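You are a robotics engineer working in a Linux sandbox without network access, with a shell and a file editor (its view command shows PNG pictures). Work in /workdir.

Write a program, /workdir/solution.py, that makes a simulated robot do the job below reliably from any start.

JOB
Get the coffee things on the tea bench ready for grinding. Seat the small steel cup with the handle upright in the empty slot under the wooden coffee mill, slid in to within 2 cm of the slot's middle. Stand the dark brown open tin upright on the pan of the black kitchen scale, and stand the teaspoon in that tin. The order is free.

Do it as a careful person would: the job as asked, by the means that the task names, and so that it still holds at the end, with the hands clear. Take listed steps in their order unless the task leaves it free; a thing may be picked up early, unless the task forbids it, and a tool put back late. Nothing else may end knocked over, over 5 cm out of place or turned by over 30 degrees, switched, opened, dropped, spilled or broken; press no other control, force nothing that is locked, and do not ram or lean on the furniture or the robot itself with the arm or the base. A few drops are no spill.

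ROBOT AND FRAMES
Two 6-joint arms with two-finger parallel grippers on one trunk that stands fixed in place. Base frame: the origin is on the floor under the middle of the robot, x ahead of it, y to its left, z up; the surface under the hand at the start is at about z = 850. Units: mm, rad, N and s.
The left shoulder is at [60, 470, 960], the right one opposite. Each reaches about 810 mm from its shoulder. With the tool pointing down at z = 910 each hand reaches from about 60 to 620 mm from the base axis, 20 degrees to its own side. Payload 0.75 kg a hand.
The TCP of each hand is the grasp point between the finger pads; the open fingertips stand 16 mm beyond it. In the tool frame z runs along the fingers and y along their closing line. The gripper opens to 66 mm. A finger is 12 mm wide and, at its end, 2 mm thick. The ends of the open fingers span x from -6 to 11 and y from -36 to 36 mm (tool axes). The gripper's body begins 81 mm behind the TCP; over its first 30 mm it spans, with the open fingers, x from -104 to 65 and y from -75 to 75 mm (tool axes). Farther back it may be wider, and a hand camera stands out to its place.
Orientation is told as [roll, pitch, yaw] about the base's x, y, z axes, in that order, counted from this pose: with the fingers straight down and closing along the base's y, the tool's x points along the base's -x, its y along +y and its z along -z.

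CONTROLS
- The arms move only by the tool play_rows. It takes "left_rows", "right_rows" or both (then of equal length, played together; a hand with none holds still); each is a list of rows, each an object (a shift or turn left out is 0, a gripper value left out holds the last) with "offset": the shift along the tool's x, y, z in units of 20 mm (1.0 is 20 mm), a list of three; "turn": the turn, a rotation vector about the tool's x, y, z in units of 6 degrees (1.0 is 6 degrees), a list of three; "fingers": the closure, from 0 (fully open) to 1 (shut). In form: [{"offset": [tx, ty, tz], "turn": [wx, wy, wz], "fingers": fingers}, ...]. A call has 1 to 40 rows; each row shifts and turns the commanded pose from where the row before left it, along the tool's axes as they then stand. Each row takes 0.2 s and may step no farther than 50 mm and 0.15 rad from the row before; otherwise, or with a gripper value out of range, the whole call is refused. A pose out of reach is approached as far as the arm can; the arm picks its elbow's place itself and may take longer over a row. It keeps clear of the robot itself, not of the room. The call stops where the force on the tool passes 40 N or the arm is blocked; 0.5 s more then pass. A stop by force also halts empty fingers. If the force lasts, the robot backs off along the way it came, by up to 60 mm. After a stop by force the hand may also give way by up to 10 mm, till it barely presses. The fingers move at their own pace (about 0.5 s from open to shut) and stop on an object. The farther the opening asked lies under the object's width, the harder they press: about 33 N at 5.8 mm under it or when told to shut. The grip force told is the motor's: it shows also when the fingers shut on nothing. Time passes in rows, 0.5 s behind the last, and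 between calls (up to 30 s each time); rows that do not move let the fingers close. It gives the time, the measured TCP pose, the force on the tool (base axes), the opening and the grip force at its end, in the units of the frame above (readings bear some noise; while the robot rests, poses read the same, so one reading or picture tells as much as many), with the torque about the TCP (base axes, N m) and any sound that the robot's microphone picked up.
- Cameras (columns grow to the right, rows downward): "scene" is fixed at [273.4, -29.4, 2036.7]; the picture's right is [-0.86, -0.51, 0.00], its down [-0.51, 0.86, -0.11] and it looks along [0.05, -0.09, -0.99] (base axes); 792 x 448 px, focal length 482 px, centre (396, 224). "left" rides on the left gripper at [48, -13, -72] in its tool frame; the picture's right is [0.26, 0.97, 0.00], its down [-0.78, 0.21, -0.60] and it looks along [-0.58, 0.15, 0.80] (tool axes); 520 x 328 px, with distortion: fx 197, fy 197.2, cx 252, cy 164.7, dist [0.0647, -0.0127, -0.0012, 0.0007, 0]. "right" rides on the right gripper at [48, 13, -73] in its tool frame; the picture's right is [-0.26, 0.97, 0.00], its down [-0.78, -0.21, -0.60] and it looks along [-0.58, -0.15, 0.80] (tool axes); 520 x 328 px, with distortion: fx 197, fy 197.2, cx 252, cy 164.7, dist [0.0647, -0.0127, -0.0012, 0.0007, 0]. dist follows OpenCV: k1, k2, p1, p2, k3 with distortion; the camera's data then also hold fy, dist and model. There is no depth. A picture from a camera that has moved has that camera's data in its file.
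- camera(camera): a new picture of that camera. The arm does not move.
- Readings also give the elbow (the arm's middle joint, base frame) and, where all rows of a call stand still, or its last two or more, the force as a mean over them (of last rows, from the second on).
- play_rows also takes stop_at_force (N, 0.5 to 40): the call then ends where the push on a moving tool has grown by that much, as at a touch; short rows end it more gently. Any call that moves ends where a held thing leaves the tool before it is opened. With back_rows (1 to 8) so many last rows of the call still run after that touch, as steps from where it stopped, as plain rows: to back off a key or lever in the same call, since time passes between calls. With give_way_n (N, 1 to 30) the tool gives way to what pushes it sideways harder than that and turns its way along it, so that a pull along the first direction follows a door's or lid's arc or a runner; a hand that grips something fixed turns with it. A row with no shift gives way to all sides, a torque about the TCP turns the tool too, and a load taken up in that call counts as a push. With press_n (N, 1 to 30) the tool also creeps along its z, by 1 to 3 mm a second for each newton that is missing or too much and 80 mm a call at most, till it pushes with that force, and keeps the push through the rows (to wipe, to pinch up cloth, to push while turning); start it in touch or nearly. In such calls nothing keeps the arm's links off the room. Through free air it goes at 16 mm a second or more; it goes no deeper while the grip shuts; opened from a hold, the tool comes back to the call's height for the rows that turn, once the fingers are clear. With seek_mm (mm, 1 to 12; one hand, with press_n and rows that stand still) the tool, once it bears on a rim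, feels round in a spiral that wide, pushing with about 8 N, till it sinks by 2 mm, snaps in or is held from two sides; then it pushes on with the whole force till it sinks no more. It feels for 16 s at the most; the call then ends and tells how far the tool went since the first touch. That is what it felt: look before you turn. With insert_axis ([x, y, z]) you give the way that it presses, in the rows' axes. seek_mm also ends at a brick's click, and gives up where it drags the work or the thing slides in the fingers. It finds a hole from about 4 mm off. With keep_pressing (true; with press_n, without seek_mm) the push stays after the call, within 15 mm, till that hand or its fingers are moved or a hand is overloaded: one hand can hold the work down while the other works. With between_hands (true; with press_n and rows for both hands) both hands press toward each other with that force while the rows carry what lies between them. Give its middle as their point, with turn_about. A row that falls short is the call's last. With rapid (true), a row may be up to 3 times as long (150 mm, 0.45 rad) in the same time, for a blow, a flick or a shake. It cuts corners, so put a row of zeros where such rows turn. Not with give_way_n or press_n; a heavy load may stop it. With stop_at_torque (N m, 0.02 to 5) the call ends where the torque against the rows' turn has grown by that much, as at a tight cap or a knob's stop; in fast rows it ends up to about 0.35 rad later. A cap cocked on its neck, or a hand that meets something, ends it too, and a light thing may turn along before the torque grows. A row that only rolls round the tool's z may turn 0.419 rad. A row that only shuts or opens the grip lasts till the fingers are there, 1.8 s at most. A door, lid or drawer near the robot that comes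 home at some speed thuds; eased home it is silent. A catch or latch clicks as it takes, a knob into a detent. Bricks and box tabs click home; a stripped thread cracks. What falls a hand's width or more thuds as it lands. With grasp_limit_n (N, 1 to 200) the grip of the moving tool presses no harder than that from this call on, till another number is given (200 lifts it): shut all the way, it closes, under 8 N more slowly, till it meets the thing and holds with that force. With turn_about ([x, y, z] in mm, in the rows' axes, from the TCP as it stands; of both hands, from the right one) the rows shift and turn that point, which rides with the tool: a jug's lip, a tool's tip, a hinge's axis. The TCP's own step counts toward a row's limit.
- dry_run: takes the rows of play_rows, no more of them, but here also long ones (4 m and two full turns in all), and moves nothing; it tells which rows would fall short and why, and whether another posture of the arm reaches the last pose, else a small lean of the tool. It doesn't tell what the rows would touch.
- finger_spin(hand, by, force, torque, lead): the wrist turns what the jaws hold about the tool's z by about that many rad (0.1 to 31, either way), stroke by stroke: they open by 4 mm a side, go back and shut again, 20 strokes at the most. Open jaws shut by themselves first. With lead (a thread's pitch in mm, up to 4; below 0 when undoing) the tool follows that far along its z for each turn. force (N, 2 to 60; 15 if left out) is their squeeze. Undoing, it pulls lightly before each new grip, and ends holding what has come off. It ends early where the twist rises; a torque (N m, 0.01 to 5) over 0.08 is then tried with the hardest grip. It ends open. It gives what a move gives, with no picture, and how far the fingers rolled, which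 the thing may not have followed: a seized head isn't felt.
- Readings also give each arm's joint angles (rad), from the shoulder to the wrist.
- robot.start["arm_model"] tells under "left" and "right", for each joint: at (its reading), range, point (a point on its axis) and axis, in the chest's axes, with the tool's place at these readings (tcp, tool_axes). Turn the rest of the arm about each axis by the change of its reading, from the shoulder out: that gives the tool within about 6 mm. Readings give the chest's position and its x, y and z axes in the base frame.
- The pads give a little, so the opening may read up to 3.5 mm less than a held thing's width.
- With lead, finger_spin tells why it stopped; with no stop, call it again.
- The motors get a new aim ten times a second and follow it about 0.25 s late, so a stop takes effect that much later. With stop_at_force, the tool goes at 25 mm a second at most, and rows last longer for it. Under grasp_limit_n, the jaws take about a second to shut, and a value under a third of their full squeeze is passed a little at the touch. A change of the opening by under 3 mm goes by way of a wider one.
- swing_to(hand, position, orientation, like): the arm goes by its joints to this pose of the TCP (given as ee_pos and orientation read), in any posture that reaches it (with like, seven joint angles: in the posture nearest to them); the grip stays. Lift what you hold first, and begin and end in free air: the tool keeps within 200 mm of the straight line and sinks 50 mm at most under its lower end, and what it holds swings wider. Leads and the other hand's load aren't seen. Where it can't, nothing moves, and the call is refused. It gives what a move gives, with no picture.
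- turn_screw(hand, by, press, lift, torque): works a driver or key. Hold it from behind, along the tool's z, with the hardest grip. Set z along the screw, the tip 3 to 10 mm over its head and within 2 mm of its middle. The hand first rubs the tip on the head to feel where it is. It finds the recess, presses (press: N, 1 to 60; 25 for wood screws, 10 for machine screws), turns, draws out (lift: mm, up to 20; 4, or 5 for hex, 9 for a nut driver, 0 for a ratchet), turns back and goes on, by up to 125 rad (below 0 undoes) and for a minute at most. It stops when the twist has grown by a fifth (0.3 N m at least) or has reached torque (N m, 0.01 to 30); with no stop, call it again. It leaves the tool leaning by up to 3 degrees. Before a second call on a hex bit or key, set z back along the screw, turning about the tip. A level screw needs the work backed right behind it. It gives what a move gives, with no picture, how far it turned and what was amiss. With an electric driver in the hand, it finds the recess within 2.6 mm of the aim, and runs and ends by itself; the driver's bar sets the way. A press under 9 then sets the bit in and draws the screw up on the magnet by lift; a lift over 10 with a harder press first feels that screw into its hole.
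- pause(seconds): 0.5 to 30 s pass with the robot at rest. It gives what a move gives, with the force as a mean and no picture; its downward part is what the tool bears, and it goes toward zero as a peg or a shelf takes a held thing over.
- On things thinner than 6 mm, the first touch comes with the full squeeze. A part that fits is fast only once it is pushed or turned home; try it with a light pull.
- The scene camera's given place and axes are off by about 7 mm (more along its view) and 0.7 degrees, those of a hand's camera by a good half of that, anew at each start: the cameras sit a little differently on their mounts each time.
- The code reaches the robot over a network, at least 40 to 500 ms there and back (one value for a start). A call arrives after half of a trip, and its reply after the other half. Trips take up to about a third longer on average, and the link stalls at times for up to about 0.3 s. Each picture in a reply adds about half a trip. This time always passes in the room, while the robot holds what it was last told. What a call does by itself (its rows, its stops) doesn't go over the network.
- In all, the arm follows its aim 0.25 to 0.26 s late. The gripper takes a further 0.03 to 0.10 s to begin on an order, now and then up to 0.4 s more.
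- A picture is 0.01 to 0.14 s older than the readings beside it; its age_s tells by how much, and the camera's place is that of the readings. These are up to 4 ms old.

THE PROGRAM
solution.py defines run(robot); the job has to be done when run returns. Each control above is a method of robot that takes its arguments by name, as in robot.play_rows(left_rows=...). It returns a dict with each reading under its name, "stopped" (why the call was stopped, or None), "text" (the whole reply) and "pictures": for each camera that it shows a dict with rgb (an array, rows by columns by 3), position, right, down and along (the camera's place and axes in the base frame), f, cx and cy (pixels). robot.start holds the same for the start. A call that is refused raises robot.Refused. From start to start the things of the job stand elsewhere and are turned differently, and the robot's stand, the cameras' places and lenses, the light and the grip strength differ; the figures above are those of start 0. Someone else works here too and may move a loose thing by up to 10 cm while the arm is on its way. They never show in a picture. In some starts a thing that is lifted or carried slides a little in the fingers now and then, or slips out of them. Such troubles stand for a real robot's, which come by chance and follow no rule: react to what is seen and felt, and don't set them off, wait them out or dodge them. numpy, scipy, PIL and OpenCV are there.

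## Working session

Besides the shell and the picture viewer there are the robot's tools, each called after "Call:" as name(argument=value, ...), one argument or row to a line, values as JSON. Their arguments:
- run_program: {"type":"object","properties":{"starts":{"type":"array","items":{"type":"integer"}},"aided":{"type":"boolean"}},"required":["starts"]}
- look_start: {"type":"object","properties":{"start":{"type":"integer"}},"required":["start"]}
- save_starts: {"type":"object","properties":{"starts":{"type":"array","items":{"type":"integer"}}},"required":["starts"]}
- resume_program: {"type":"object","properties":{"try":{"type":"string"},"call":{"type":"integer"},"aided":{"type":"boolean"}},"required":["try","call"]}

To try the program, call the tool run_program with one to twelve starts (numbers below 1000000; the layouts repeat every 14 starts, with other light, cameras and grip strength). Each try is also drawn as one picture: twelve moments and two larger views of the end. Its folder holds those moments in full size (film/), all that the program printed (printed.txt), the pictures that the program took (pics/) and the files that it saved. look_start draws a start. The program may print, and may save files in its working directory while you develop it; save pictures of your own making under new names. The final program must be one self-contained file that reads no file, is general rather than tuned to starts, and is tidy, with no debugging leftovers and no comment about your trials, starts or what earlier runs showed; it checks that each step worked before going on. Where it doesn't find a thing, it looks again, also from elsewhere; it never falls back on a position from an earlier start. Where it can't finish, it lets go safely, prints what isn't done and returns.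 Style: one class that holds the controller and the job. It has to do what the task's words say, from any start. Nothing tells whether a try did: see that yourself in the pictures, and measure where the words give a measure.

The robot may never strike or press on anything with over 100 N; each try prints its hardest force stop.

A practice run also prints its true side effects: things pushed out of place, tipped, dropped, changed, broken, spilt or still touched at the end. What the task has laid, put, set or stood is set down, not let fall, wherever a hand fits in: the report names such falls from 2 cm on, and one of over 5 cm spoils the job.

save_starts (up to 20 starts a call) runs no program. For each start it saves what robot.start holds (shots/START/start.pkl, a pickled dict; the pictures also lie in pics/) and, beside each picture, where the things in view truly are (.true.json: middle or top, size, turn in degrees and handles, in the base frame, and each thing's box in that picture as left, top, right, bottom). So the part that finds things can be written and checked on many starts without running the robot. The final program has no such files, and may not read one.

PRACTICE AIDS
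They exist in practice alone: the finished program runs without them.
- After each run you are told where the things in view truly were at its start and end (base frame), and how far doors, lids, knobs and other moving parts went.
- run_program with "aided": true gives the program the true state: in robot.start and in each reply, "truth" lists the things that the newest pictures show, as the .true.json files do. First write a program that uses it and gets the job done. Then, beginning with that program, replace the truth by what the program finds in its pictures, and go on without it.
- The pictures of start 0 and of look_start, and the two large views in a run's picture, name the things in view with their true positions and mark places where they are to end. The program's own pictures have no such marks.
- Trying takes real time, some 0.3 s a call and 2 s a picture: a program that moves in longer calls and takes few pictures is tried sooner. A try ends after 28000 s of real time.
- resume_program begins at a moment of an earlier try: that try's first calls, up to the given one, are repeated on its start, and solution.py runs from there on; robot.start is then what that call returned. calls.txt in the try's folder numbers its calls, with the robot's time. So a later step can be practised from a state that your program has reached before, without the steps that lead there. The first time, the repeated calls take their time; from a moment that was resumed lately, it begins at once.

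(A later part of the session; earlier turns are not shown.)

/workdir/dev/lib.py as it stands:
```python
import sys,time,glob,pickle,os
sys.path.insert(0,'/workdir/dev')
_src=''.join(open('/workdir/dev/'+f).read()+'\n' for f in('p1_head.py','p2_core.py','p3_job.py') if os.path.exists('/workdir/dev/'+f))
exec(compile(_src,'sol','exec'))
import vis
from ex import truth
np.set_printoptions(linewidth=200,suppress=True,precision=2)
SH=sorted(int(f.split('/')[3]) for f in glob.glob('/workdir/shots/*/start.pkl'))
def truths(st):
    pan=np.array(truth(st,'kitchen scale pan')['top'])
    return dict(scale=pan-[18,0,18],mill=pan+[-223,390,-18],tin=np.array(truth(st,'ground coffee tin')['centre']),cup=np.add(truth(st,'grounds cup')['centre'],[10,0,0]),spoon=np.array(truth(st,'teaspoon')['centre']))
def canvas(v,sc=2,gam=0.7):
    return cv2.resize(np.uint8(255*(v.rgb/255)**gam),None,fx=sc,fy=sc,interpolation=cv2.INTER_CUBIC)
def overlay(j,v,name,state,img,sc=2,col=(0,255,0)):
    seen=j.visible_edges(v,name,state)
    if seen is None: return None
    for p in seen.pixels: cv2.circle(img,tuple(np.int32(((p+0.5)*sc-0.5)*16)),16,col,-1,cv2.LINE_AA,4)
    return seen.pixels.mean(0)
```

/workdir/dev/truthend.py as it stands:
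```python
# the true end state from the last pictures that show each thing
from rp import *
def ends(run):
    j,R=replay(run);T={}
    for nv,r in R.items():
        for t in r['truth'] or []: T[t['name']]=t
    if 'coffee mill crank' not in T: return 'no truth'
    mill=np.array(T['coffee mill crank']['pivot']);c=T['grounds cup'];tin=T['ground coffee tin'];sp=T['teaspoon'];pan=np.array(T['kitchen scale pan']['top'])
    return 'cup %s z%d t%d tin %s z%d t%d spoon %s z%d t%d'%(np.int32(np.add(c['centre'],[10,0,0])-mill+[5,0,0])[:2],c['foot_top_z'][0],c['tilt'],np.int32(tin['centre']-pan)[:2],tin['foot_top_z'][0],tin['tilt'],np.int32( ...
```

```bash
cd /workdir/dev; cat p2_core.py
```

```text
class CoffeeJob:
    """The right arm's controller, its sight and the job. A step that goes wrong raises RuntimeError."""

    ARM_JOINTS = [0, 1, 3, 4, 5, 6]

    def __init__(self, robot):
        self.robot = robot
        start = robot.start
        model = start['arm_model']['right']
        chest = frame(start['chest position'], np.array(start['chest axes']).T)
        self.rest_joints, self.limits = (np.array(model[k])[self.ARM_JOINTS] for k in ('at', 'range'))
        self.pivots = carried(chest, model['point'])[self.ARM_JOINTS]
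        self.axes = unit(np.array(model['axis'])[self.ARM_JOINTS]) @ chest[:3, :3].T
        self.rest_tool = chest @ frame(model['tcp'], rotation(rotation_vector(np.array(model['tool_axes']).T)))
        self.shoulder = self.pivots[0]
        self.read(start)
        self.mount = np.linalg.inv(self.forward(self.joints)) @ self.stated_camera(start['pictures']['right'])

        self.things = {}
        self.done = set()
        self.setbacks = 0
        self.held = None
        self.trail = []
        self.way_out = [70 * UP]
        self.state = np.zeros(6 * len(SLOTS))
        self.spread = np.zeros((len(self.state),) * 2)
        self.loosen('joints', np.array([1.2, 1.0, 1.0, 3.0, 2.5, 3.5]) * DEG)
        self.loosen('mount', [4, 4, 4.5, 0.3 * DEG, 0.3 * DEG, 0.3 * DEG])
        self.loosen('scene', [8, 8, 14, 0.7 * DEG, 0.7 * DEG, 0.7 * DEG])
        self.seen_from = self.joints
        self.random = np.random.default_rng(0)

    # ---- the arm

    def read(self, reply):
        self.joints = np.array(reply['right_joint angles'])[self.ARM_JOINTS]
        self.opening = reply['right_gripper_width']
        self.force = np.array(reply['right_wrist_force'])
        self.left_hand = np.array(reply['left_ee_pos'])

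    def forward(self, joints, jacobian=False):
        links, lines = np.eye(4), []
        for pivot, axis, angle in zip(self.pivots, self.axes, joints - self.rest_joints):
            lines.append((carried(links, pivot), links[:3, :3] @ axis))
            turn = rotation(axis * angle)
            links = links @ frame(pivot - turn @ pivot, turn)
        tool = links @ self.rest_tool
        if not jacobian:
            return tool
        pivots, axes = np.array(lines).transpose(1, 0, 2)
        return tool, np.vstack([np.cross(axes, tool[:3, 3] - pivots).T, axes.T])

    def inverse(self, pose, joints):
        """Joint angles for the pose, starting from the given ones, and the miss in mm."""
        weights = np.array([1, 1, 1, 200, 200, 200])
        for _ in range(60):
            tool, jacobian = self.forward(joints, jacobian=True)
            miss, jacobian = weights * difference(tool, pose), weights[:, None] * jacobian
            if np.linalg.norm(miss) < 0.02:
                break
            step = np.linalg.solve(jacobian.T @ jacobian + 30 * np.eye(6), jacobian.T @ miss)
            joints = np.clip(joints + step * min(1, 0.4 / abs(step).max()), *self.limits.T)
        return joints, np.linalg.norm(miss)

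    def posture(self, *poses, bend=0.4):
        """Joint readings, elbow up, for the first pose, if the arm can go on from there through the others."""
        offsets = self.state[SLOTS['joints']]
        waist = heading_of(poses[0][:3, 3] - 200 * poses[0][:3, 2] - self.shoulder)
        for roll in (0.0, 2.0, -2.0):
            joints, readings = np.array([waist, 0.2, 1.5, 0.0, 1.2, roll]), []
            for pose in poses:
                joints, miss = self.inverse(pose, joints)
                margin = np.minimum(joints - offsets - self.limits[:, 0], self.limits[:, 1] - joints + offsets)
                if miss > 1 or margin.min() < 0.06 or joints[2] < bend:
                    break
                readings.append(joints - offsets)
            else:
                return readings[0]
        return None

    def tool(self):
        """Where the tool truly is."""
        return self.forward(self.joints + self.state[SLOTS['joints']])

    def play(self, rows, hand='right'):
        try:
            reply = self.robot.play_rows(**{f'{hand}_rows': rows})
        except self.robot.Refused as refusal:
            raise RuntimeError(f'a move was refused ({refusal})') from None
        self.read(reply)
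        if self.held and self.opening < GRIPPED[self.held][0]:
            self.leave()
            raise RuntimeError('it slipped out of the fingers')
        if reply['stopped']:
            raise RuntimeError(f"a move was stopped ({reply['stopped']})")

    def stow_left_hand(self):
        """Take the idle hand to its own side, out of the right arm's way."""
        axes = np.array(self.robot.start['arm_model']['left']['tool_axes'])
        for _ in range(3):
            if self.left_hand[1] > LEFT_REST[1] - 80:
                return
            for shift, count in (((LEFT_REST - self.left_hand) * UP, 5), ((LEFT_REST - self.left_hand) * (1 - UP), 30)):
                self.play([{'offset': (axes @ shift / count / 20).tolist()}] * count, 'left')
        raise RuntimeError('the left hand is in the way')

    def follow(self, path, speed):
        """Play a path of read poses, given as a function of 0..1, easing in and out."""
        probes = [path(t) for t in np.linspace(0, 1, 13)]
        steps = np.array([difference(a, b) for a, b in zip(probes, probes[1:])])
        seconds = 12 * max(np.linalg.norm(steps[:, :3], axis=1).max() / speed,
                           np.linalg.norm(steps[:, 3:], axis=1).max() / min(0.65, speed / 160))
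        times = np.linspace(0, 1, int(np.ceil(1.25 * seconds / 0.2 + 1e-6)) + 1)
        poses = [path(t) for t in (times + (1 - np.cos(np.pi * times)) / 2 * 0.7) / 1.7]
        rows = []
        for a, b in zip(poses, poses[1:]):
            step = np.linalg.inv(a) @ b
            rows.append({'offset': (step[:3, 3] / 20).tolist(),
                         'turn': (rotation_vector(step[:3, :3]) / (6 * DEG)).tolist()})
        for first in range(0, len(rows), 40):
            self.play(rows[first:first + 40])

    def go(self, pose, speed=100, within=4.0, tries=4):
        """Move the tool straight to a true pose, and again while friction leaves it short."""
        offsets = self.state[SLOTS['joints']]
        joints, miss = self.inverse(pose, self.joints + offsets)
        if miss > 15:
            raise RuntimeError('a pose is out of reach')
        self.trail.append(pose)
        goal = self.forward(joints - offsets)
        for _ in range(tries):
            start = self.forward(self.joints)
            gap = difference(start, goal)
            if np.linalg.norm(gap[:3]) < within and np.linalg.norm(gap[3:]) < within * 0.7 * DEG:
                return
            self.follow(lambda t: nudged(start, gap[:3] * t, gap[3:] * t), speed)
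        if np.linalg.norm(difference(self.forward(self.joints), goal)[:3]) > 25:
            raise RuntimeError('the arm fell short')

    def arc(self, pose):
        """The path of read poses on which the joints turn evenly to a true pose, kept from sagging."""
        start, goal = self.joints, self.posture(pose)
        if goal is None:
            raise RuntimeError('a pose is out of reach')
        heights = [self.forward(joints)[2, 3] for joints in (start, goal)]

        def path(t):
            tool = self.forward(start + (goal - start) * t)
            return nudged(tool, UP * max(0, np.interp(t, (0, 1), heights) - tool[2, 3]))

        return path

    def swing(self, pose, speed=140, within=10):
        """Move to a true pose by the joints, for large turns in free air."""
        self.follow(self.arc(pose), speed)
        self.go(pose, within=within, tries=2)

    def set_fingers(self, opening):
        self.play([{'fingers': max(0.0, 1 - opening / FULL_OPENING)}])

    def touch_down(self, expected, beyond=12):
        """Lower the tool in short steps till something bears it, about at the expected height, and ease off.

        Friction first holds the joints back as a touch would. Once the tool sinks freely,
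        a small rise of the force or a small lag tells the touch.
        """
        spot, lag, free_force = self.tool(), 0.0, None
        for _ in range(28):
            start, before = self.forward(self.joints), self.tool()
            step = np.clip(0.5 * (before[2, 3] - expected - 2), 1.5, 5)
            drift = difference(before, spot)[:2]
            shift = np.r_[0.5 * drift * (np.linalg.norm(drift) > 2), -step]
            self.follow(lambda t: nudged(start, shift * t), 25)
            above = self.tool()[2, 3] - expected
            lag += step - (before[2, 3] - expected - above)
            if before[2, 3] - expected - above > 0.7 * step:
                lag, free_force = 0.0, self.force[2]
            touched = free_force is not None and above < 6 and (lag > 4 or self.force[2] > free_force + 3.5)
            if touched or above < -beyond or lag > 16 or self.force[2] > 24:
                break
        start = self.forward(self.joints)
        self.follow(lambda t: nudged(start, UP * np.clip(lag, 2.5, 4) * t), 25)

    # ---- the filter

    def loosen(self, name, deviations):
        """Widen the spread of six numbers of the state. A held thing turns about the fingertips."""
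        root = np.diag(np.array(deviations, float))
        if name == self.held:
            root[:3, 3:] = np.cross(root[3:, 3:], self.relative(name)[:3, 3] - PINCH).T
        self.spread[SLOTS[name], SLOTS[name]] += root @ root.T

    def suppose(self, name, pose, deviations):
        """Start anew on a thing's pose: in the base frame, or in the tool's while it is held."""
        self.things[name] = pose
        self.state[SLOTS[name]] = self.spread[SLOTS[name]] = self.spread[:, SLOTS[name]] = 0
        self.loosen(name, deviations)

    def suppose_standing(self, name, pose, off, turned=4 * DEG):
        self.suppose(name, pose, [off, off, 0.4, 0.003, 0.003, turned])

    def relative(self, name, state=None):
        change = (self.state if state is None else state)[SLOTS[name]]
        return nudged(self.things[name], change[:3], change[3:])

    def pose(self, name):
        return self.tool() @ self.relative(name) if name == self.held else self.relative(name)

    def place(self, name):
        return self.pose(name)[:3, 3]

    def in_camera(self, view, name, state):
        """A thing's pose in the frame of the view's camera, or the base's for the name None."""
        tool = self.forward(view.joints + state[SLOTS['joints']])
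        error = state[SLOTS['mount' if view.on_hand else 'scene']]
        camera = nudged(self.mount if view.on_hand else view.stated, error[:3], error[3:])
        from_base = np.linalg.inv(tool @ camera if view.on_hand else camera)
        if name is None:
            return from_base
        if name == 'fingers':
            return from_base @ tool
        return from_base @ (tool if name == self.held else np.eye(4)) @ self.relative(name, state)

    # ---- sight

    @staticmethod
    def stated_camera(picture):
        axes = np.array([picture['right'], picture['down'], picture['along']]).T
        return frame(picture['position'], rotation(rotation_vector(axes)))

    def take(self, camera, reply=None):
        """A picture freed of distortion, with its gradients of lightness and of blueness."""
        picture = (reply or self.robot.camera(camera=camera))['pictures'][camera]
        view = SimpleNamespace(on_hand=camera == 'right', stated=self.stated_camera(picture), opening=self.opening,
                               focal=np.array([picture['f'], picture.get('fy', picture['f'])]),
                               centre=np.array([picture['cx'], picture['cy']]), rgb=np.float32(picture['rgb']))
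        view.inside = np.ones(view.rgb.shape[:2], np.uint8)
        if 'dist' in picture:
            matrix = np.vstack([np.c_[np.diag(view.focal), view.centre], UP])
            maps = cv2.initUndistortRectifyMap(matrix, np.array(picture['dist'], float), None, matrix,
                                               view.inside.shape[::-1], cv2.CV_32FC1)
            view.rgb = cv2.remap(view.rgb, *maps, cv2.INTER_CUBIC, borderMode=cv2.BORDER_REPLICATE).clip(0, 255)
            view.inside = cv2.remap(view.inside, *maps, cv2.INTER_NEAREST)
        view.inside = view.clear = cv2.erode(view.inside, np.ones((5, 5), np.uint8), borderValue=0)
        smooth = cv2.GaussianBlur(view.rgb, (0, 0), 0.8)
        view.tones = np.dstack([view.rgb.mean(2), 350 * (smooth[..., 2] - smooth[..., 0]) / (smooth.sum(2) + 90)])
        view.fine, view.coarse = (np.dstack([cv2.Sobel(cv2.GaussianBlur(view.tones, (0, 0), blur), -1, *order) / 8
                                             for order in ((1, 0), (0, 1))]) for blur in (0.8, 1.6))
        if view.on_hand:
            self.joints = self.inverse(view.stated @ np.linalg.inv(self.mount), self.joints)[0]
        view.joints = self.joints
        moved = min(1.0, np.linalg.norm(self.joints - self.seen_from) / 0.8)
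        self.loosen('joints', (0.15 + 0.85 * moved) * np.array([0.35, 0.4, 0.5, 0.6, 0.5, 0.7]) * DEG)
        self.seen_from = self.joints
        if view.on_hand:
            if view.opening > 60:
                self.observe(view, 'fingers', 0.5)
            self.mask_fingers(view)
        return view

    @staticmethod
    def pixels(view, points):
        return points[..., :2] / points[..., 2:].clip(3) * view.focal + view.centre

    def mask_fingers(self, view):
        tool, clear = self.in_camera(view, 'fingers', self.state), view.inside.copy()
        for part in FINGER_PARTS:
            for side in (-1, 1):
                corners = self.pixels(view, carried(tool, (part + [0, view.opening / 2, 0]) * [1, side, 1]))
                cv2.fillConvexPoly(clear, cv2.convexHull(np.int32(corners.round())), 0)
        view.clear = cv2.erode(clear, np.ones((7, 7), np.uint8))

    def hidden(self, view, points, names, state):
        """Which of the points, given in the camera's frame, lie behind one of the named things."""
        behind = np.zeros(len(points), bool)
        for name in names:
            back = np.linalg.inv(self.in_camera(view, name, state))
            for solid in SOLIDS[name]:
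                behind |= blocked(solid, back[:3, 3], carried(back, points))
        return behind

    def visible_edges(self, view, name, state, margin=0):
        """The thing's edge samples in view, or within `margin` pixels of it, and how the state moves them."""
        pose = self.in_camera(view, name, state)
        rows = outline(name, np.linalg.inv(pose)[:3, 3], view.opening, name == self.held)
        points = carried(pose, rows[:, :3])
        clear = cv2.dilate(view.clear, np.ones((2 * margin + 1,) * 2, np.uint8))
        shown = (points[:, 2] > 15) & (sampled(clear, self.pixels(view, points)[:, None])[:, 0] > 0)
        if name != 'fingers':
            shown &= ~self.hidden(view, points, [n for n in self.things if not n == name == 'spoon'], state)
        if shown.sum() < 14:
            return None
        rows, points = rows[shown], points[shown]
        pixels = self.pixels(view, points)
        along, toward = (self.pixels(view, points + 0.1 * rows[:, k:k + 3] @ pose[:3, :3].T) - pixels for k in (3, 6))
        normals = unit(along)[:, ::-1] * [1, -1]
        normals *= np.where((normals * toward).sum(1) < 0, -1, 1)[:, None]
        motion, numbers = np.zeros((len(state), len(rows), 3)), np.arange(len(state))
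        for part in {'joints', 'mount' if view.on_hand else 'scene', name} & set(SLOTS):
            for i in numbers[SLOTS[part]]:
                motion[i] = carried(self.in_camera(view, name, state + 1e-4 * (numbers == i)), rows[:, :3]) - points
        slopes = self.pixels(view, points + motion) - pixels
        return SimpleNamespace(points=points, pixels=pixels, normals=normals, kinds=rows[:, 9:],
                               motion=1e4 * motion.transpose(1, 2, 0), slopes=1e4 * slopes.transpose(1, 2, 0),
                               noise=np.hypot(0.6, 0.4 * view.focal[0] / points[:, 2]))

    @staticmethod
    def contrast(view, gradients, seen, pixels):
        """How strongly the picture shows each edge sample's kind of edge at the given pixels."""
        values = sampled(gradients, pixels)
        across = values[..., :2] * seen.normals[:, None, :1] + values[..., 2:] * seen.normals[:, None, 1:]
        light, blue = across[..., 0], across[..., 1]
        strength = np.select([seen.kinds == LIGHTER, seen.kinds == PALER], [light, np.maximum(light, blue)],
                             np.hypot(light, 0.6 * blue))
        return strength.clip(0) * (sampled(view.clear, pixels) > 0)

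    def match(self, view, seen, pixels, reach):
        """Offset along its normal to the edge near each sample, and that edge's clarity from 0 to 1."""
        offsets = np.arange(-reach - 0.5, reach + 0.6, 0.5)
        line = pixels[:, None] + offsets[:, None] * seen.normals[:, None]
        along = seen.normals[:, None, ::-1] * [1, -1]
        strength = sum(self.contrast(view, view.fine, seen, line + k * along) for k in (-1.5, 0, 1.5)) / 3
        before, middle, after = strength[:, :-2], strength[:, 1:-1], strength[:, 2:]
        peaks = (middle >= before) & (middle > after) & (middle > 0.8) & (before > 0) & (after > 0)
        merit = peaks * np.sqrt(middle) * np.exp(-0.5 * (offsets[1:-1] / (0.8 * reach)) ** 2)
        best = np.arange(len(pixels)), merit.argmax(1)
        a, b, c = before[best], middle[best], after[best]
        found = merit[best] > 0
        return found * (offsets[1:-1][best[1]] + 0.25 * (a - c) / np.minimum(a - 2 * b + c, -1e-6)), found * b / (b + 2)

    def settle(self, view, name, start):
        """Pull the state from `start` onto the nearby edges. Gives how well they agree, the state and its spread."""
        seen, state = self.visible_edges(view, name, start), start
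        if seen is None:
            return 0.0, self.state, self.spread
        rates = np.einsum('nij,ni->nj', seen.slopes, seen.normals)
        for reach in (3, 2.5, 2.5):
            offsets, clarity = self.match(view, seen, seen.pixels + seen.slopes @ (state - start), reach)
            weights = clarity / (seen.noise ** 2 + 0.5 * offsets ** 2) * min(1, 50 / len(rates))
            information = rates.T @ (rates * weights[:, None])
            spread = np.linalg.solve(np.eye(len(state)) + self.spread @ information, self.spread)
            state = self.state + spread @ rates.T @ (weights * (offsets + rates @ (state - self.state)))
        agreement = np.minimum(1, 1.3 * clarity) * np.exp(-0.5 * offsets ** 2 / (0.6 + seen.noise ** 2))
        return agreement.sum() / (len(rates) + 3), state, (spread + spread.T) / 2

    def fit(self, view, name):
        """The best fit of a thing's outline within the present spread: its quality, state and spread."""
        seen = self.visible_edges(view, name, self.state, 15)
        if seen is None:
            return 0.0, self.state, self.spread
        values, vectors = np.linalg.eigh(self.spread)
        root = vectors * np.sqrt(values.clip(1e-14))
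        _, sizes, modes = np.linalg.svd((seen.slopes @ root).reshape(-1, len(root)), full_matrices=False)
        modes, jitter = modes[:6], np.minimum(0.6, 1.5 * np.sqrt(len(seen.points)) / sizes[:6])
        motion = seen.motion @ root @ modes.T
        guesses = self.random.normal(0, 1.3, (6000, 6)) * np.linspace(0, 1, 6000)[:, None] ** 0.2
        for width, count in ((2.5, 24), (1, 12), (1, 6), (1, 6)):
            pixels = self.pixels(view, seen.points[:, None] + (motion @ guesses.T).swapaxes(1, 2))
            strength = self.contrast(view, view.coarse, seen, pixels)
            merit = (strength / (strength + 3)).sum(0) / (sampled(view.clear, pixels).sum(0) + 0.25 * len(pixels))
            leaders = []
            for guess in guesses[np.argsort(0.002 * (guesses ** 2).sum(1) - merit)[:400]]:
                if len(leaders) < count and all(np.linalg.norm((guess - other) / jitter) > 3 for other in leaders):
                    leaders.append(guess)
            guesses = np.vstack([leaders, *(self.random.normal(g, width * jitter, (150, 6)) for g in leaders)])

        def surprise(state):
            return np.sum((modes @ np.linalg.solve(root, state - self.state)) ** 2)

        fits = [self.settle(view, name, self.state + root @ modes.T @ guess) for guess in [np.zeros(6)] + leaders]
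        best = max(fits, key=lambda fit: fit[0] - 0.004 * surprise(fit[1]))
        quality, state, spread = self.settle(view, name, self.settle(view, name, best[1])[1])
        return quality - 0.005 * max(0.0, surprise(state) - 15), state, spread

    def observe(self, view, name, least, *slacks):
        """Take in what the view shows of a thing, if its outline fits well enough within one of the slacks."""
        before, best = self.spread, (least, self.state, self.spread)
        freedom = np.array(PLAY[name] if name == self.held else (1, 1, 0, 0, 0, 1)) * [1, 1, 1, DEG, DEG, DEG]
        for slack in slacks or [0]:
            self.spread = before.copy()
            if slack:
                self.loosen(name, freedom * slack)
            quality, state, spread = self.fit(view, name)
            best = max(best, (quality - 0.004 * slack, state, spread), key=lambda fit: fit[0])
            if quality > 0.7:
                break
        _, self.state, self.spread = best
        return best[0] > least

    def colour_maps(self, view, height, xs, ys):
        """The picture laid onto a level plane, as degrees of the colours in LOOKS."""
        base = self.in_camera(view, None, self.state)

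        def laid(z):
            grid = np.stack([*np.meshgrid(xs, ys, indexing='ij'), np.full((len(xs), len(ys)), z)], -1)
            points = carried(base, grid)
            pixels = self.pixels(view, points)
            hidden = self.hidden(view, points.reshape(-1, 3), self.things, self.state).reshape(grid.shape[:2])
            return sampled(view.rgb, pixels), (sampled(view.clear, pixels) > 0) & ~hidden

        rgb, known = laid(BENCH)
        if known.sum() < 100:
            return None
        rgb = rgb[known]
        bench = np.median(rgb[rgb.sum(1) >= np.percentile(rgb.sum(1), 55)], axis=0)
        rgb, known = laid(height)
        rgb = np.float32(rgb / bench)
        light, total = rgb.mean(2), rgb.sum(2) + 0.3
        blue, red = (rgb[..., 2] - rgb[..., 0]) / total, (rgb[..., 0] - rgb[..., 1]) / total
        around = cv2.medianBlur(np.uint8((128 + 1000 * blue).clip(0, 255)), 17) / 1000 - 0.128
        maps = {'dark': ramp(light, 0.45, 0.3), 'black': ramp(light, 0.24, 0.14), 'light': ramp(light, 0.3, 0.5),
                'brown': ramp(red, 0.015, 0.045), 'green': ramp(red, -0.005, -0.03),
                'steel': ramp(blue, 0.005, 0.035) * ramp(light, 0.15, 0.3),
                'dull': ramp(blue, -0.02, 0.0) * ramp(light, 0.12, 0.22) * ramp(light, 0.85, 0.65),
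                'bluer': ramp(blue - around, 0.005, 0.04) * ramp(light, 0.3, 0.45)}
        maps['grey'] = np.maximum(maps['dull'], maps['steel'] * ramp(light, 1.05, 0.9))
        maps['shiny'] = maps['steel'] * ramp(light, 0.2, 0.55)
        maps['bench'] = (1 - maps['bluer']) * ramp(light, 0.5, 0.7)
        maps.update({'not ' + colour: 1 - values for colour, values in list(maps.items())})
        return {colour: np.float32(np.where(known, values, 0.3)) for colour, values in maps.items()}

    def candidates(self, view, name):
        """The places that look most like the thing standing on the bench, best first, with their likeness."""
        height, headings, regions = LOOKS[name]
        cell = 2.0 if name == 'spoon' else 2.5
        xs, ys = np.arange(150, 810, cell), np.arange(-600, 260, cell)
        maps = self.colour_maps(view, BENCH + height, xs, ys)
        if maps is None:
            return []
        span = np.arange(-(size := 70 if name == 'scale' else 46), size + 1) * cell
        x, y = np.meshgrid(span, span, indexing='ij')
        scores = []
        for heading in np.radians(headings):
            u, v = x * np.cos(heading) + y * np.sin(heading), y * np.cos(heading) - x * np.sin(heading)
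            score = 1.0
            for colour, region in regions:
                kernel = np.float32(region(u, v, np.hypot(x, y)))
                score = score * cv2.filter2D(maps[colour], -1, kernel / kernel.sum(), borderType=cv2.BORDER_CONSTANT)
            scores.append(score)
        best, turns, found = np.max(scores, 0), np.argmax(scores, 0), []
        grid = np.stack([*np.meshgrid(xs, ys, indexing='ij'), np.full(best.shape, BENCH + 8)], -1)
        best[np.linalg.norm((grid - self.shoulder)[..., :2], axis=-1) > REACH] = 0
        best[self.gaps(grid, set(self.things) & {'mill', 'scale'}) < 0] = 0
        for _ in range(6):
            spot = np.unravel_index(best.argmax(), best.shape)
            found.append((float(best[spot]), standing(grid[spot] - 8 * UP, headings[turns[spot]] * DEG)))
            best[np.linalg.norm(grid - grid[spot], axis=-1) < 40] = 0
        return found
```

```bash
cd /workdir/dev; cat p3_job.py
```

```text
    # ---- finding the things

    def handle_marks(self, view, state, turns):
        """For each turn of the cup, how much paler its handle's place is than what lies on its three sides."""
        patches = [[u + du, v + dv, 43] for u, v in ((-50, 0), (-50, -18), (-50, 18), (-68, 0))
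                   for du in (-3, 0, 3) for dv in (-3, 0, 3)]
        pose = self.in_camera(view, 'cup', state)
        points = np.array([carried(pose @ standing(0, turn), patches) for turn in turns])
        pixels = self.pixels(view, points)
        tones = sampled(view.tones, pixels).reshape(len(turns), 4, -1, 2).mean(2) * [1, 3]
        marks = (tones[:, :1] - tones[:, 1:]).max(2).min(1)
        covered = self.hidden(view, points.reshape(-1, 3), set(self.things) - {'cup'}, state).reshape(len(turns), -1)
        # Where another thing covers the place, the handle may well be there.
        return np.where(covered.mean(1) > 0.15, 20, marks) * sampled(view.clear, pixels).all(1)

    def try_place(self, view, name, pose):
        """Fit a thing's outline about a pose. The round cup is turned till its handle shows where it should."""
        turns = np.radians(np.arange(-180, 180, 3))
        for _ in range(3):
            self.suppose_standing(name, pose, 9 if view.on_hand else 5, 5 * DEG)
            quality, state, _ = self.fit(view, name)
            if name != 'cup':
                return quality, pose, state
            marks = self.handle_marks(view, state, turns)
            if marks[abs(turns) < 7 * DEG].max() > max(12, 0.6 * marks.max()):
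                return quality, pose, state
            if marks.max() < 12:
                break
            pose = self.relative(name, state) @ standing(0, turns[marks.argmax()])
        return 0.0, pose, state

    def find(self, view, name, candidates):
        """Settle on the candidate that fits best by colours and outline, if any of them fits."""
        fits, faint, known = [], name == 'spoon', self.pose(name) if name in self.things else None
        for likeness, pose in candidates:
            if likeness > (0.03 if faint else 0.15):
                quality, pose, state = self.try_place(view, name, pose)
                del self.things[name]
                merit = likeness * quality ** 2
                if quality > 0.62 if view.on_hand else quality > 0.4 and merit > (0.007 if faint else 0.1):
                    fits.append((merit, pose, state))
        if fits:
            _, pose, state = max(fits, key=lambda fit: fit[0])
            self.suppose_standing(name, pose, 60, 9 * DEG)
            _, self.state, self.spread = self.settle(view, name, state)
        elif known is not None:
            self.suppose_standing(name, known, 8)

    def overlooking(self, spot):
        """A pose from which the hand's camera looks down on a spot of the bench."""
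        poses = [hand_pose(spot, self.bearing(spot), lean * DEG, IN_SIGHT) for lean in (-15, 5, 25)]
        return next((pose for pose in poses if self.posture(pose) is not None), poses[-1])

    def lookouts(self):
        """Cameras to search with, and poses that keep the hand out of their way or carry them over the bench."""
        yield 'scene', hand_pose(np.array([280.0, -490.0, 1120.0]), -15 * DEG, 0)
        yield 'scene', hand_pose(np.array([130.0, -200.0, 1120.0]), 70 * DEG, 0)
        for x, y in ((400, -300), (300, -150), (440, -110), (560, -220), (300, -380), (480, -440), (260, -20)):
            yield 'right', self.overlooking(np.array([x, y, BENCH]))

    def survey(self, *needed):
        """Search from one lookout after another till the places of the needed things are known.

        After repeated setbacks the search begins at another lookout.
        """
        lookouts, first = list(self.lookouts()), max(0, self.setbacks - 1)
        for camera, pose in lookouts[first:] + lookouts[:first]:
            if all(name in self.things for name in needed):
                break
            self.travel(pose)
            view = self.take(camera)
            for name in LOOKS:
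                if name not in self.things and name not in self.done:
                    self.find(view, name, self.candidates(view, name))
        for name in needed:
            if name not in self.things:
                raise RuntimeError(f'the {name} is nowhere to be seen')

    def raised(self, name):
        """Whether a thing is known to stand on the scale or in the mill."""
        return name in ('tin', 'cup') and name in self.things and self.place(name)[2] > BENCH + 6

    def look(self, name, *others):
        """Find a thing anew in a hand picture, near where it was. Gives how far off it was."""
        view = self.take('right')
        before = np.linalg.inv(self.tool()) @ self.pose(name)
        if not self.observe(view, name, FIT[name], 2.5, 10):
            if name != self.held and not self.raised(name):
                del self.things[name]
            raise RuntimeError(f'the {name} is not where it was')
        for other in others:
            if other in self.things:
                self.observe(view, other, 0.62, 2)
        return np.linalg.norm(difference(before, np.linalg.inv(self.tool()) @ self.pose(name))[:3])

    def inspect(self, name, base, pose):
        """Look from a pose at a thing and at what it stands on. Gives the view, or None if the thing is gone."""
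        self.set_fingers(FULL_OPENING)
        self.travel(pose)
        view = self.take('right')
        if base in self.things:
            self.observe(view, base, FIT[base], 2.5, 10)
        if self.observe(view, name, 0.48, 2.5, 10, 25):
            return view
        del self.things[name]
        self.done.discard(name)
        return None

    # ---- steps that all things share

    def bearing(self, position):
        return heading_of(position - self.shoulder)

    def gaps(self, points, names):
        """About how far each of the points lies from the named things."""
        gaps = [np.full(points.shape[:-1], 99.0)]
        for name in names:
            local = carried(np.linalg.inv(self.pose(name)), points)
            gaps += [(local @ solid[:, :3].T + solid[:, 3]).max(-1) for solid in SOLIDS[name]]
        return np.min(gaps, 0)

    def within(self, name, position):
        """A position in a thing's own frame."""
        return carried(np.linalg.inv(self.pose(name)), position)

    def aloft(self, pose):
        """The pose at the height where nothing is in the way, leaning outward if the arm would fall short."""
        across = np.cross(level(self.bearing(pose[:3, 3])), UP)
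        poses = [nudged(pose, UP * max(0, TRAVEL_HEIGHT - pose[2, 3]), across * lean * DEG) for lean in (0, 12, 24, 36)]
        return next((high for high in poses if self.posture(high, bend=0.65) is not None), poses[-1])

    def travel(self, pose):
        """Go to a pose: straight if it is close by, else up, across and down."""
        gap = difference(self.tool(), pose)
        if np.linalg.norm(gap[:3]) > 45 or np.linalg.norm(gap[3:]) > 20 * DEG:
            self.go(self.aloft(self.tool()), within=10, tries=2)
            self.swing(self.aloft(pose))
        self.go(pose, within=8)

    def clear_swing(self, pose):
        """Whether the hand and what it holds can swing to a pose without coming near anything."""
        path = self.arc(pose)
        error = self.tool() @ np.linalg.inv(path(0))
        shape = np.vstack([HAND_POINTS, carried(self.relative(self.held), np.linspace(-SPOON_TIP, SPOON_TIP, 6))])
        points = np.array([carried(error @ path(t), shape) for t in np.linspace(0, 1, 30)])
        return self.gaps(points, set(self.things) - {self.held}).min() > 25

    def approach(self, name, grips, stops, *others):
        """Close in on the first free one of the poses `grips()`, by stops (back, up, less lean) with a look at each."""
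        def way(choice):
            pose = grips()[choice]
            return [nudged(pose, up * UP - back * np.cross(pose[:3, 1], UP), lean * pose[:3, 1])
                    for back, up, lean in stops]

        def free(poses):
            points = np.array([carried(pose, HAND_POINTS) for pose in poses])
            return self.gaps(points, self.things).min() > 6 and self.posture(*poses) is not None

        choice = next((c for c in range(len(grips())) if free(way(c))), None)
        if choice is None:
            raise RuntimeError(f'the hand cannot get at the {name}')
        self.travel(way(choice)[0])
        self.look(name, *others)
        for number in range(1, len(stops)):
            for _ in range(3):
                if not free(way(choice)[number:]):
                    raise RuntimeError(f'the way to the {name} is no longer free')
                self.go(way(choice)[number], 60, 3)
                if self.look(name, *others) < 7:
                    break
            else:
                raise RuntimeError(f'the {name} does not stay in place')
        return grips()[choice]

    def take_hold(self, name, pinched):
        """Shut the fingers on a point of the thing. They draw it into their middle and square it."""
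        tool, pose = self.tool(), self.pose(name)
        point = carried(pose, pinched)
        if name != 'tin':
            askew = np.arcsin(pose[:3, 0] @ tool[:3, 1]) * np.sign(pose[:3, 1] @ tool[:3, 1])
            pose = standing(pose[:3, 3], heading_of(pose[:3, 0]) - askew)
            pose = nudged(pose, point - carried(pose, pinched))
        relative = np.linalg.inv(tool) @ pose
        self.set_fingers(0)
        self.play([{}, {}])
        if not GRIPPED[name][0] < self.opening < GRIPPED[name][1]:
            raise RuntimeError(f'the fingers missed the {name}')
        self.held, self.trail = name, [tool]
        self.suppose(name, nudged(relative, [0, -carried(relative, pinched)[1], 0]), np.zeros(6))
        turns = {'tin': (3, 3, 3), 'cup': (2, 2, 3), 'spoon': (2, 2, 1.5)}[name]
        self.loosen(name, [2, 0.7, 2, *np.radians(turns)])

    def holding(self, position, heading):
        """The tool pose, with this heading, that holds the thing upright at a position."""
        tool = np.linalg.inv(self.relative(self.held))
        if tilt_of(tool) < 106 * DEG:
            raise RuntimeError(f'the {self.held} has turned too far in the fingers')
        return standing(position, heading + np.pi / 2 - heading_of(tool[:3, 1])) @ tool

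    def carry(self, goal, radius):
        """Take the held thing, level, to where the tool pose `goal` has it, around whatever is in the way."""
        start, relative = self.tool(), self.relative(self.held)
        shape = np.vstack([HAND_POINTS, carried(relative, ring(radius, -8, 0, 12)[:, :3])])
        way = difference(start, goal)
        others = [name for name in self.things if name not in (self.held, 'scale', 'spoon')]
        parts = np.linspace(0, 1, 10)[:, None]

        def cost(corner):
            total = 0.0
            for a, b in ((np.zeros(6), corner), (corner, way)):
                points = np.array([carried(nudged(start, d[:3], d[3:]), shape) for d in a + parts * (b - a)])
                shortfall = (22 - self.gaps(points, others).min(1)).clip(0)
                total += np.linalg.norm((b - a)[:3]) * (1 + np.mean(shortfall ** 2) / 40)
            return total

        corners = [np.r_[x, y, way[2:] / 2] for x in np.linspace(min(0, way[0]), max(0, way[0]) + 60, 7)
                   for y in np.linspace(min(0, way[1]) - 80, max(0, way[1]) + 80, 9)]
        corner = min([way / 2] + corners, key=cost)
        for stop in (corner, way):
            self.go(nudged(start, stop[:3], stop[3:]), 70, 6)

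    def support(self, position):
        """The height of the surface under a position."""
        for name, half, top in (('scale', SCALE_HALF, PAN_MIDDLE), ('mill', MILL_HALF, SLOT_MIDDLE)):
            if name in self.things and all(abs(self.within(name, position)[:2]) < half):
                return BENCH + top[2]
        return BENCH

    def leave(self):
        """From now on take the thing that was held to stand on what is under it."""
        name, pose = self.held, self.pose(self.held)
        self.held = None
        foot = [*pose[:2, 3], self.support(pose[:3, 3])]
        self.suppose_standing(name, standing(foot, heading_of(pose[:3, 0])), 3)

    def let_go(self):
        """Open the fingers and draw the hand away."""
        if self.held:
            self.leave()
        self.set_fingers(max(self.opening, 36))
        while self.way_out:
            self.go(nudged(self.tool(), self.way_out.pop(0)), 60, 10, tries=2)
        self.way_out = [70 * UP]

    def put_back(self):
        """Take the held thing back the way it came and set it down."""
        self.play([{}, {}])
        self.trail = self.trail[:-1] or self.trail
        while len(self.trail) > 1:
            *earlier, pose = self.trail
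            (self.go if np.linalg.norm(difference(self.tool(), pose)[3:]) < 1 else self.swing)(pose, 70)
            self.trail, self.way_out = earlier, [70 * UP]
        first = self.trail[0]
        self.go(nudged(first, 12 * UP), 50)
        self.touch_down(first[2, 3])

    def recover(self, name):
        """Get the hand empty and clear after a step went wrong. The thing will be looked for anew."""
        for attempt in range(4):
            try:
                if self.held and attempt < 3:
                    self.put_back()
                self.let_go()
                break
            except RuntimeError as trouble:
                print(f'While getting clear, {trouble}.')
        if not self.raised(name):
            self.things.pop(name, None)

    # ---- the tin

    def view_of_tin(self):
        tin = self.place('tin')
        return hand_pose(tin + 215 * UP - 125 * level(self.bearing(tin)), self.bearing(tin), 22 * DEG)

    def tin_is_done(self):
        self.survey('scale')
        return (self.raised('tin') and self.inspect('tin', 'scale', self.view_of_tin())
                and abs(self.within('scale', self.place('tin')) - PAN_MIDDLE).max() < 30)

    def fetch_tin(self):
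        def rim_point():
            tin = self.place('tin')
            return tin + 33 * level(self.bearing(tin) - np.pi / 2) + UP * (TIN_HEIGHT - 10)

        def grips():
            return [hand_pose(rim_point(), self.bearing(self.place('tin')) + turn * DEG, lean * DEG, [2, 0, 4])
                    for turn in (0, 12, -12) for lean in (30, 15, 42)]

        self.survey('scale', 'tin')
        self.set_fingers(FULL_OPENING)
        self.travel(self.view_of_tin())
        self.look('tin', 'scale')
        self.set_fingers(40)
        self.approach('tin', grips, [(80, 70, 0), (28, 45, 0), (0, 0, 0)], 'scale')
        self.take_hold('tin', self.within('tin', rim_point()))

    def deliver_tin(self):
        def over_pan(*offset):
            spot = carried(self.pose('scale'), PAN_MIDDLE + offset)
            return self.holding(spot, self.bearing(spot))

        tin = self.place('tin')
        self.go(self.holding([*tin[:2], BENCH + PAN_MIDDLE[2] + 20], self.bearing(tin)), 50)
        self.look('tin', 'scale')
        # It comes in over the display, clear of the tare button.
        self.carry(over_pan(-175, 10, 20), TIN_RADIUS)
        self.look('tin', 'scale')
        self.go(over_pan(-6, 0, 18), 70, 6)
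        self.look('tin', 'scale')
        self.go(over_pan(-4, 0, 12), 50, 6)
        self.touch_down(over_pan(-4, 0, 0)[2, 3])
        self.way_out = [55 * UP - 20 * level(self.bearing(self.place('tin')))]
        self.let_go()

    # ---- the cup

    def view_of_slot(self, back=150, up=70):
        mill = self.pose('mill')
        return hand_pose(carried(mill, [-back, 0, up]), heading_of(mill[:3, 0]), 58 * DEG)

    def cup_is_done(self):
        self.survey('mill')
        return (self.raised('cup') and self.inspect('cup', 'mill', self.view_of_slot())
                and np.linalg.norm(self.within('mill', self.place('cup')) - SLOT_MIDDLE) < 12)

    def fetch_cup(self):
        def grips():
            cup = self.pose('cup')
            return [hand_pose(carried(cup, CUP_HANDLE), heading_of(cup[:3, 0]) + turn * DEG, 58 * DEG, PINCH)
                    for turn in (0, 7, -7, 14, -14, 22, -22)]

        self.survey('mill', 'cup')
        self.set_fingers(FULL_OPENING)
        if self.setbacks % 2 and not self.raised('cup'):
            self.travel(self.overlooking(self.place('cup')))
            self.find(self.take('right'), 'cup', [(1.0, self.pose('cup'))])
        # The mill is measured first, from where the hand will stand with the cup, which then hides most of it.
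        self.travel(self.view_of_slot(170, 110))
        self.look('mill')
        self.go(self.view_of_slot())
        self.look('mill')
        self.set_fingers(46)
        self.approach('cup', grips, [(60, 80, 22 * DEG), (40, 35, 0), (16, 12, 0), (0, 0, 0)])
        self.take_hold('cup', CUP_HANDLE)

    def deliver_cup(self):
        def in_line(back, up):
            mill = self.pose('mill')
            return self.holding(carried(mill, SLOT_MIDDLE + [-back, 0, up]), heading_of(mill[:3, 0]))

        cup = self.pose('cup')
        self.go(self.holding([*cup[:2, 3], BENCH + 22], heading_of(cup[:3, 0])), 50)
        self.look('cup')
        self.carry(in_line(120, 10), CUP_RADIUS)
        self.way_out = [15 * UP - 70 * self.pose('mill')[:3, 0]]
        for back, up in ((90, 10), (62, 10), (32, 9), (0, 7)):
            self.look('cup', 'mill')
            self.go(in_line(back, up), 40, 3)
        self.look('cup', 'mill')
        self.touch_down(in_line(0, 0)[2, 3])
        self.let_go()

    # ---- the spoon

    def spoon_is_done(self):
        """Whether something light shows in the tin's black opening."""
        self.survey('tin')
        view = 'spoon' not in self.things and self.inspect('tin', 'scale', self.view_of_tin())
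        if not view:
            return False
        grid = np.mgrid[-27:28, -27:28, TIN_HEIGHT:TIN_HEIGHT + 1].reshape(3, -1).T
        points = carried(self.in_camera(view, 'tin', self.state), grid[np.hypot(*grid.T[:2]) < 27])
        light = sampled(view.rgb.mean(2), self.pixels(view, points)[:, None]) / np.percentile(view.rgb, 90)
        return np.percentile(light, 98) > np.median(light) + 0.12

    def fetch_spoon(self):
        pinched = np.array([-36.0, 0.0, 0.0])

        def grips():
            spoon = self.pose('spoon')
            return [hand_pose(carried(spoon, pinched), heading_of(-spoon[:3, 0]) + turn * DEG, lean * DEG, FINGERTIP)
                    for turn in (0, 8, -8, 16, -16) for lean in (-12, -22)]

        self.survey('tin', 'spoon')
        self.set_fingers(34)
        grip = self.approach('spoon', grips, [(80, 110, 0), (50, 60, 0), (15, 35, 0), (0, 14, 0)])
        self.touch_down(grip[2, 3])
        self.take_hold('spoon', pinched)

    def deliver_spoon(self):
        def over_tin(back, up, tilt=22):
            """The tool pose that has the spoon's tip, pointing down and a little back, at this place."""
            tin, spoon = self.place('tin'), self.relative('spoon')
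            lean = np.arctan2(spoon[0, 0], spoon[2, 0]) - tilt * DEG
            tip = tin - back * level(self.bearing(tin)) + UP * up
            return hand_pose(tip, self.bearing(tin), lean, carried(spoon, SPOON_TIP))

        self.go(nudged(self.tool(), UP * 32), 50, 6)
        self.observe(self.take('right'), 'spoon', FIT['spoon'], 2.5, 10)
        # It is turned round low over the bench where nothing is in the way.
        low = over_tin(300, self.tool()[2, 3] - 16 - self.place('tin')[2], 90)
        if self.clear_swing(low):
            self.swing(low)
            self.go(over_tin(180, 85, 30), within=8)
        else:
            self.travel(over_tin(180, 85, 30))
        self.look('tin', 'scale', 'spoon')
        self.go(over_tin(75, TIN_HEIGHT + 40), within=8)
        self.go(over_tin(-3, TIN_HEIGHT + 35), 60, 3)
        self.way_out = [45 * UP, 45 * UP - 70 * level(self.bearing(self.place('tin')))]
        self.go(over_tin(0, TIN_HEIGHT - 20), 50, 3)
        self.go(over_tin(12, TIN_FLOOR + 16), 50, 3)
        self.touch_down(over_tin(12, TIN_FLOOR)[2, 3], beyond=3)
        self.let_go()
        del self.things['spoon']

    # ---- the job

    def see_to(self, name, is_done, fetch, deliver):
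        """Bring a thing to its place and see that it is there, in several attempts if need be."""
        for attempt in range(ATTEMPTS + 1):
            self.setbacks = attempt
            try:
                self.stow_left_hand()
                if is_done():
                    self.done.add(name)
                    return
                self.done.discard(name)
                if attempt < ATTEMPTS:
                    fetch()
                    deliver()
            except RuntimeError as trouble:
                print(f'With the {name}, {trouble}.')
                self.done.discard(name)
                self.recover(name)

    def run(self):
        steps = [('tin', self.tin_is_done, self.fetch_tin, self.deliver_tin),
                 ('cup', self.cup_is_done, self.fetch_cup, self.deliver_cup),
                 ('spoon', self.spoon_is_done, self.fetch_spoon, self.deliver_spoon)]
        self.take('right', self.robot.start)
        # The second round makes sure that everything still holds.
        for step in steps + steps:
            self.see_to(*step)
        try:
            self.travel(hand_pose(RIGHT_REST, 15 * DEG, 15 * DEG))
        except RuntimeError as trouble:
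            print(f'While drawing back, {trouble}.')
        undone = [goal for name, goal in GOALS.items() if name not in self.done]
        print('Not done: ' + '; '.join(undone) + '.' if undone else 'The coffee things are ready.')


def run(robot):
    CoffeeJob(robot).run()
```

```bash
cd /workdir/dev; cat wrap.py; cat rep.py; cat m.py; ls /workdir /workdir/dev; ls /workdir/* -d
```

```text
# logging wrapper for practice runs
from lib import *
import lib,copy,traceback
def fmt(a,d=0): return '['+' '.join('%.*f'%(d,x) for x in np.ravel(a))+']'
NOSCENE=();TWIST=0
class Spy:
    def __init__(s,r,job): s.r=r;s.job=job;s.start=r.start;s.Refused=r.Refused;s.n=0;s.truth=r.start.get('truth');s.last=r.start
    def __getattr__(s,k):
        def call(**kw):
            o=getattr(s.r,k)(**kw);s.n+=1
            if o.get('truth'): s.truth=o['truth']
            if k=='camera': s.pic=o['pictures'][kw['camera']]
            if 'time' in o: s.last=o
            return o
        return call
class Dev(CoffeeJob):
    def __init__(s,robot):
        s.f=open('dev.txt','w');s.nv=0;s.recs=[];s.img=None;s.trace=[];s.fits=[]
        super().__init__(Spy(robot,s))
    def log(s,*a): print(s.robot.n,*a,file=s.f,flush=True)
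    def flush(s):
        if s.img is not None: cv2.imwrite('v%03d.jpg'%s.nv,s.img[...,::-1],[1,92])
    def take(s,camera,reply=None):
        s.flush();s.nv+=1;s.img=None;s.line=0
        v=super().take(camera,reply);v.pic=reply['pictures'][camera] if reply else s.robot.pic;v.camera=camera;v.nv=s.nv
        s.sc=1 if v.on_hand else 2;s.img=canvas(v,s.sc);cv2.putText(s.img,'v%d'%s.nv,(3,14),0,0.5,(255,255,0))
        s.recs.append(dict(nv=s.nv,camera=camera,pic=v.pic,joints=v.joints,opening=v.opening,truth=s.robot.truth,fits=[],n=s.robot.n))
        s.log('PIC v%d'%s.nv,camera);return v
    def observe(s,v,name,least,*slacks):
        pre=dict(name=name,least=least,slacks=slacks,things=dict(s.things),state=s.state.copy(),spread=s.spread.copy(),held=s.held)
        s.fits=[];ok=super().observe(v,name,least,*slacks);q,state=max(s.fits,key=lambda f:f[0])
        if ok: state=s.state.copy();q=[f[0] for f in s.fits if np.array_equal(f[1],state)][0]
        if name!='fingers':
            s.recs[-1]['fits'].append(dict(pre,q=q,post=state.copy(),ok=ok))
            overlay(s,v,name,state,s.img,s.sc,(0,255,0) if ok else (255,0,0));s.line+=1
            cv2.putText(s.img,'%s %.2f'%(name,q),(3,14+14*s.line),0,0.45,(255,255,0))
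            P=s.pose(name);a=s.in_camera(v,name,pre['state']);b=s.in_camera(v,name,state)
            if q>0 or len(slacks)>1: s.log('  see',name,'held' if name==s.held else '','q %.2f'%q,'OK' if ok else 'no','slack',slacks[len(s.fits)-1],'moved %.1f'%np.linalg.norm(a[:3,3]-b[:3,3]),'at',fmt(P[:3,3]),'hd %.0f tilt %.1f'%(np.degrees(heading_of(P[:3,0])),np.degrees(tilt_of(P))),'dq',fmt(np.degrees(s.state[:6]),1),fmt([f[0] for f in s.fits],2))
        return ok
    def fit(s,v,name):
        r=super().fit(v,name);s.fits.append((r[0],r[1].copy()));return r
    def find(s,v,name,c):
        if not v.on_hand and name in NOSCENE: return
        s.recs[-1].setdefault('finds',[]).append(dict(name=name,things=dict(s.things),state=s.state.copy(),spread=s.spread.copy(),held=s.held))
        s.fits=[];s.cands=c;super().find(v,name,c);ok=name in s.things
        if ok and TWIST and name=='cup' and not v.on_hand: s.things['cup']=s.things['cup']@standing(0,TWIST*DEG)
        if ok: overlay(s,v,name,s.state,s.img,s.sc)
        s.log('  find',name,ok,*((fmt(s.place(name)),'hd %.0f'%np.degrees(heading_of(s.pose(name)[:3,0]))) if ok else ()),'like',fmt([c[0] for c in s.cands],2),'q',fmt([f[0] for f in s.fits],2))
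    def spoon_is_done(s):
        s.streak=None;r=super().spoon_is_done()
        if s.streak is not None: s.log('streak',bool(r),fmt(s.streak,2))
        return r
    def play(s,rows,*a):
        try: super().play(rows,*a)
        finally:
            o=s.robot.last;s.trace.append((s.tool()[2,3],s.force[2]))
            if o.get('stopped'): s.log('STOP',o['stopped'],fmt(s.force))
    def go(s,pose,*a,**k):
        n=s.robot.n
        try: super().go(pose,*a,**k)
        finally:
            d=difference(pose,s.tool())
            if s.robot.n>n: s.log('go',fmt(pose[:3,3]),'calls',s.robot.n-n,'err',fmt(d[:3],1),fmt(np.degrees(d[3:]),1),'F',fmt(s.force),'w %.1f'%s.opening,'t %.0f'%s.robot.last['time'],'q45',fmt(s.joints[3:5],2))
    def touch_down(s,*a,**k):
        s.trace=[];super().touch_down(*a,**k);s.log('touch_down',' '.join('%.1f/%.0f'%(z-a[0],f) for z,f in s.trace))
    def set_fingers(s,w):
        super().set_fingers(w);s.log('fingers',w,'-> %.1f'%s.opening,'grip',s.robot.last['right_grip_force'])
def _mark(k):
    def m(s,*a,**kw):
        s.log('==',k,*[x for x in a if isinstance(x,(str,list))][:1]);return getattr(CoffeeJob,k)(s,*a,**kw)
    return m
for k in dir(CoffeeJob):
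    if k.startswith(('fetch_','deliver_','recover','let_go','carry','inspect','put_back','see_to')): setattr(Dev,k,_mark(k))
def run(robot):
    j=Dev(robot)
    try: j.run()
    except Exception: traceback.print_exc(limit=-3,file=sys.stdout);traceback.print_exc(file=j.f)
    finally:
        j.flush();pickle.dump(dict(start={k:v for k,v in robot.start.items()},recs=j.recs),open('recs.pkl','wb'))
# compact report per run: troubles, low fits, touch-downs, held-pose errors against the truth
from rp import *
import re
from truthend import ends
for d in [d for a in sys.argv[1:] for d in sorted(glob.glob('/workdir/runs/'+a))]:
    L=open(d+'/dev.txt').read().split('\n');nv=0;o=[];low={}
    for l in L:
        m=re.search(r'PIC v(\d+)',l)
        if m: nv=int(m[1])
        m=re.search(r'see (\w+) (held)? q ([\d.]+) (\w+) slack ([\d.]+) moved ([\d.]+)',l)
        if m:
            k=m[1]+('H' if m[2] else '')
            if m[4]=='OK': low[k]=min(low.get(k,(9,0)),(float(m[3]),nv))
            if (m[4]=='no' and m[5]!='2') or (m[4]=='OK' and m[2] and float(m[6])>8): o.append('v%d:%s q%s %s d%s'%(nv,k,m[3],m[4],m[6]))
        if 'STOP' in l: o.append('v%d:'%nv+l.split('STOP')[1][30:95])
        if 'recover' in l: o.append('RECOVER')
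        if 'find' in l and 'False' in l: o.append('v%d:'%nv+l.split('find')[1])
        m=re.search(r'touch_down .*?(\S+) (\S+)$',l)
        if m: o.append('td'+m[1]+'>'+m[2])
        if 'streak' in l and not any('streak' in x for x in o[-1:]): o.append(l[l.index('streak'):])
        m=re.search(r'fingers 0 -> (\S+)',l)
        if m: o.append('w'+m[1])
    F=[(np.linalg.norm([float(x) for x in m[1].split()]),l.split()[0]) for l in L if (m:=re.search(r' F \[(.*?)\]',l))];o.append('Fmax %.0f@%s'%max(F))
    q4=[abs(float(m[1])) for l in L if (m:=re.search(r'q45 \[(\S+) (\S+)\]',l)) and abs(float(m[2]))<0.45];o.append('q4 %.1f'%max(q4+[0]))
    print(os.path.basename(d),' | '.join(o));print('    end',ends(os.path.basename(d)));print('    low',' '.join('%s %.2f@%d'%(k,*v) for k,v in low.items()))
import sys,glob,cv2,numpy as np
sys.path.insert(0,'/workdir/dev');import vis
# m.py run cols scale v1 v2-v5 ...
d=glob.glob('/workdir/runs/'+sys.argv[1])[0];ids=[]
for a in sys.argv[4:]:
    a=[int(x) for x in a.split('-')];ids+=range(a[0],a[-1]+1)
ims=[]
for i in ids:
    im=cv2.imread(d+'/v%03d.jpg'%i)
    if im is None: continue
    im=im[...,::-1]
    if im.shape[1]>600: im=im[448-328:448+328,792-520:792+520];im=cv2.resize(im,None,fx=.5,fy=.5,interpolation=cv2.INTER_AREA)
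    ims.append(cv2.resize(im,None,fx=float(sys.argv[3]),fy=float(sys.argv[3]),interpolation=cv2.INTER_AREA if float(sys.argv[3])<1 else cv2.INTER_CUBIC))
vis.grid(ims,int(sys.argv[2]),'/tmp/a.png')
/workdir:
__pycache__
dev
pics
runs
shots
show_truth.py
solution.py
start0

/workdir/dev:
__pycache__
build.sh
calf.py
calo.py
ex.py
fingers.pkl
kin.py
lib.py
m.py
mont.py
objs.pkl
old
p1_head.py
p2_core.py
p3_job.py
plan.py
rep.py
rp.py
t1.py
t10.py
t11.py
t12.py
t13.py
t14.py
t15.py
t16.py
t17.py
t18.py
t19.py
t2.py
t20.py
t21.py
t22.py
t23.py
t24.py
t25.py
t26.py
t3.py
t4.py
t5.py
t6.py
t7.py
t8.py
t9.py
tr.py
track.py
truthend.py
vis.py
wrap.py
/workdir/__pycache__
/workdir/dev
/workdir/pics
/workdir/runs
/workdir/shots
/workdir/show_truth.py
/workdir/solution.py
/workdir/start0
```

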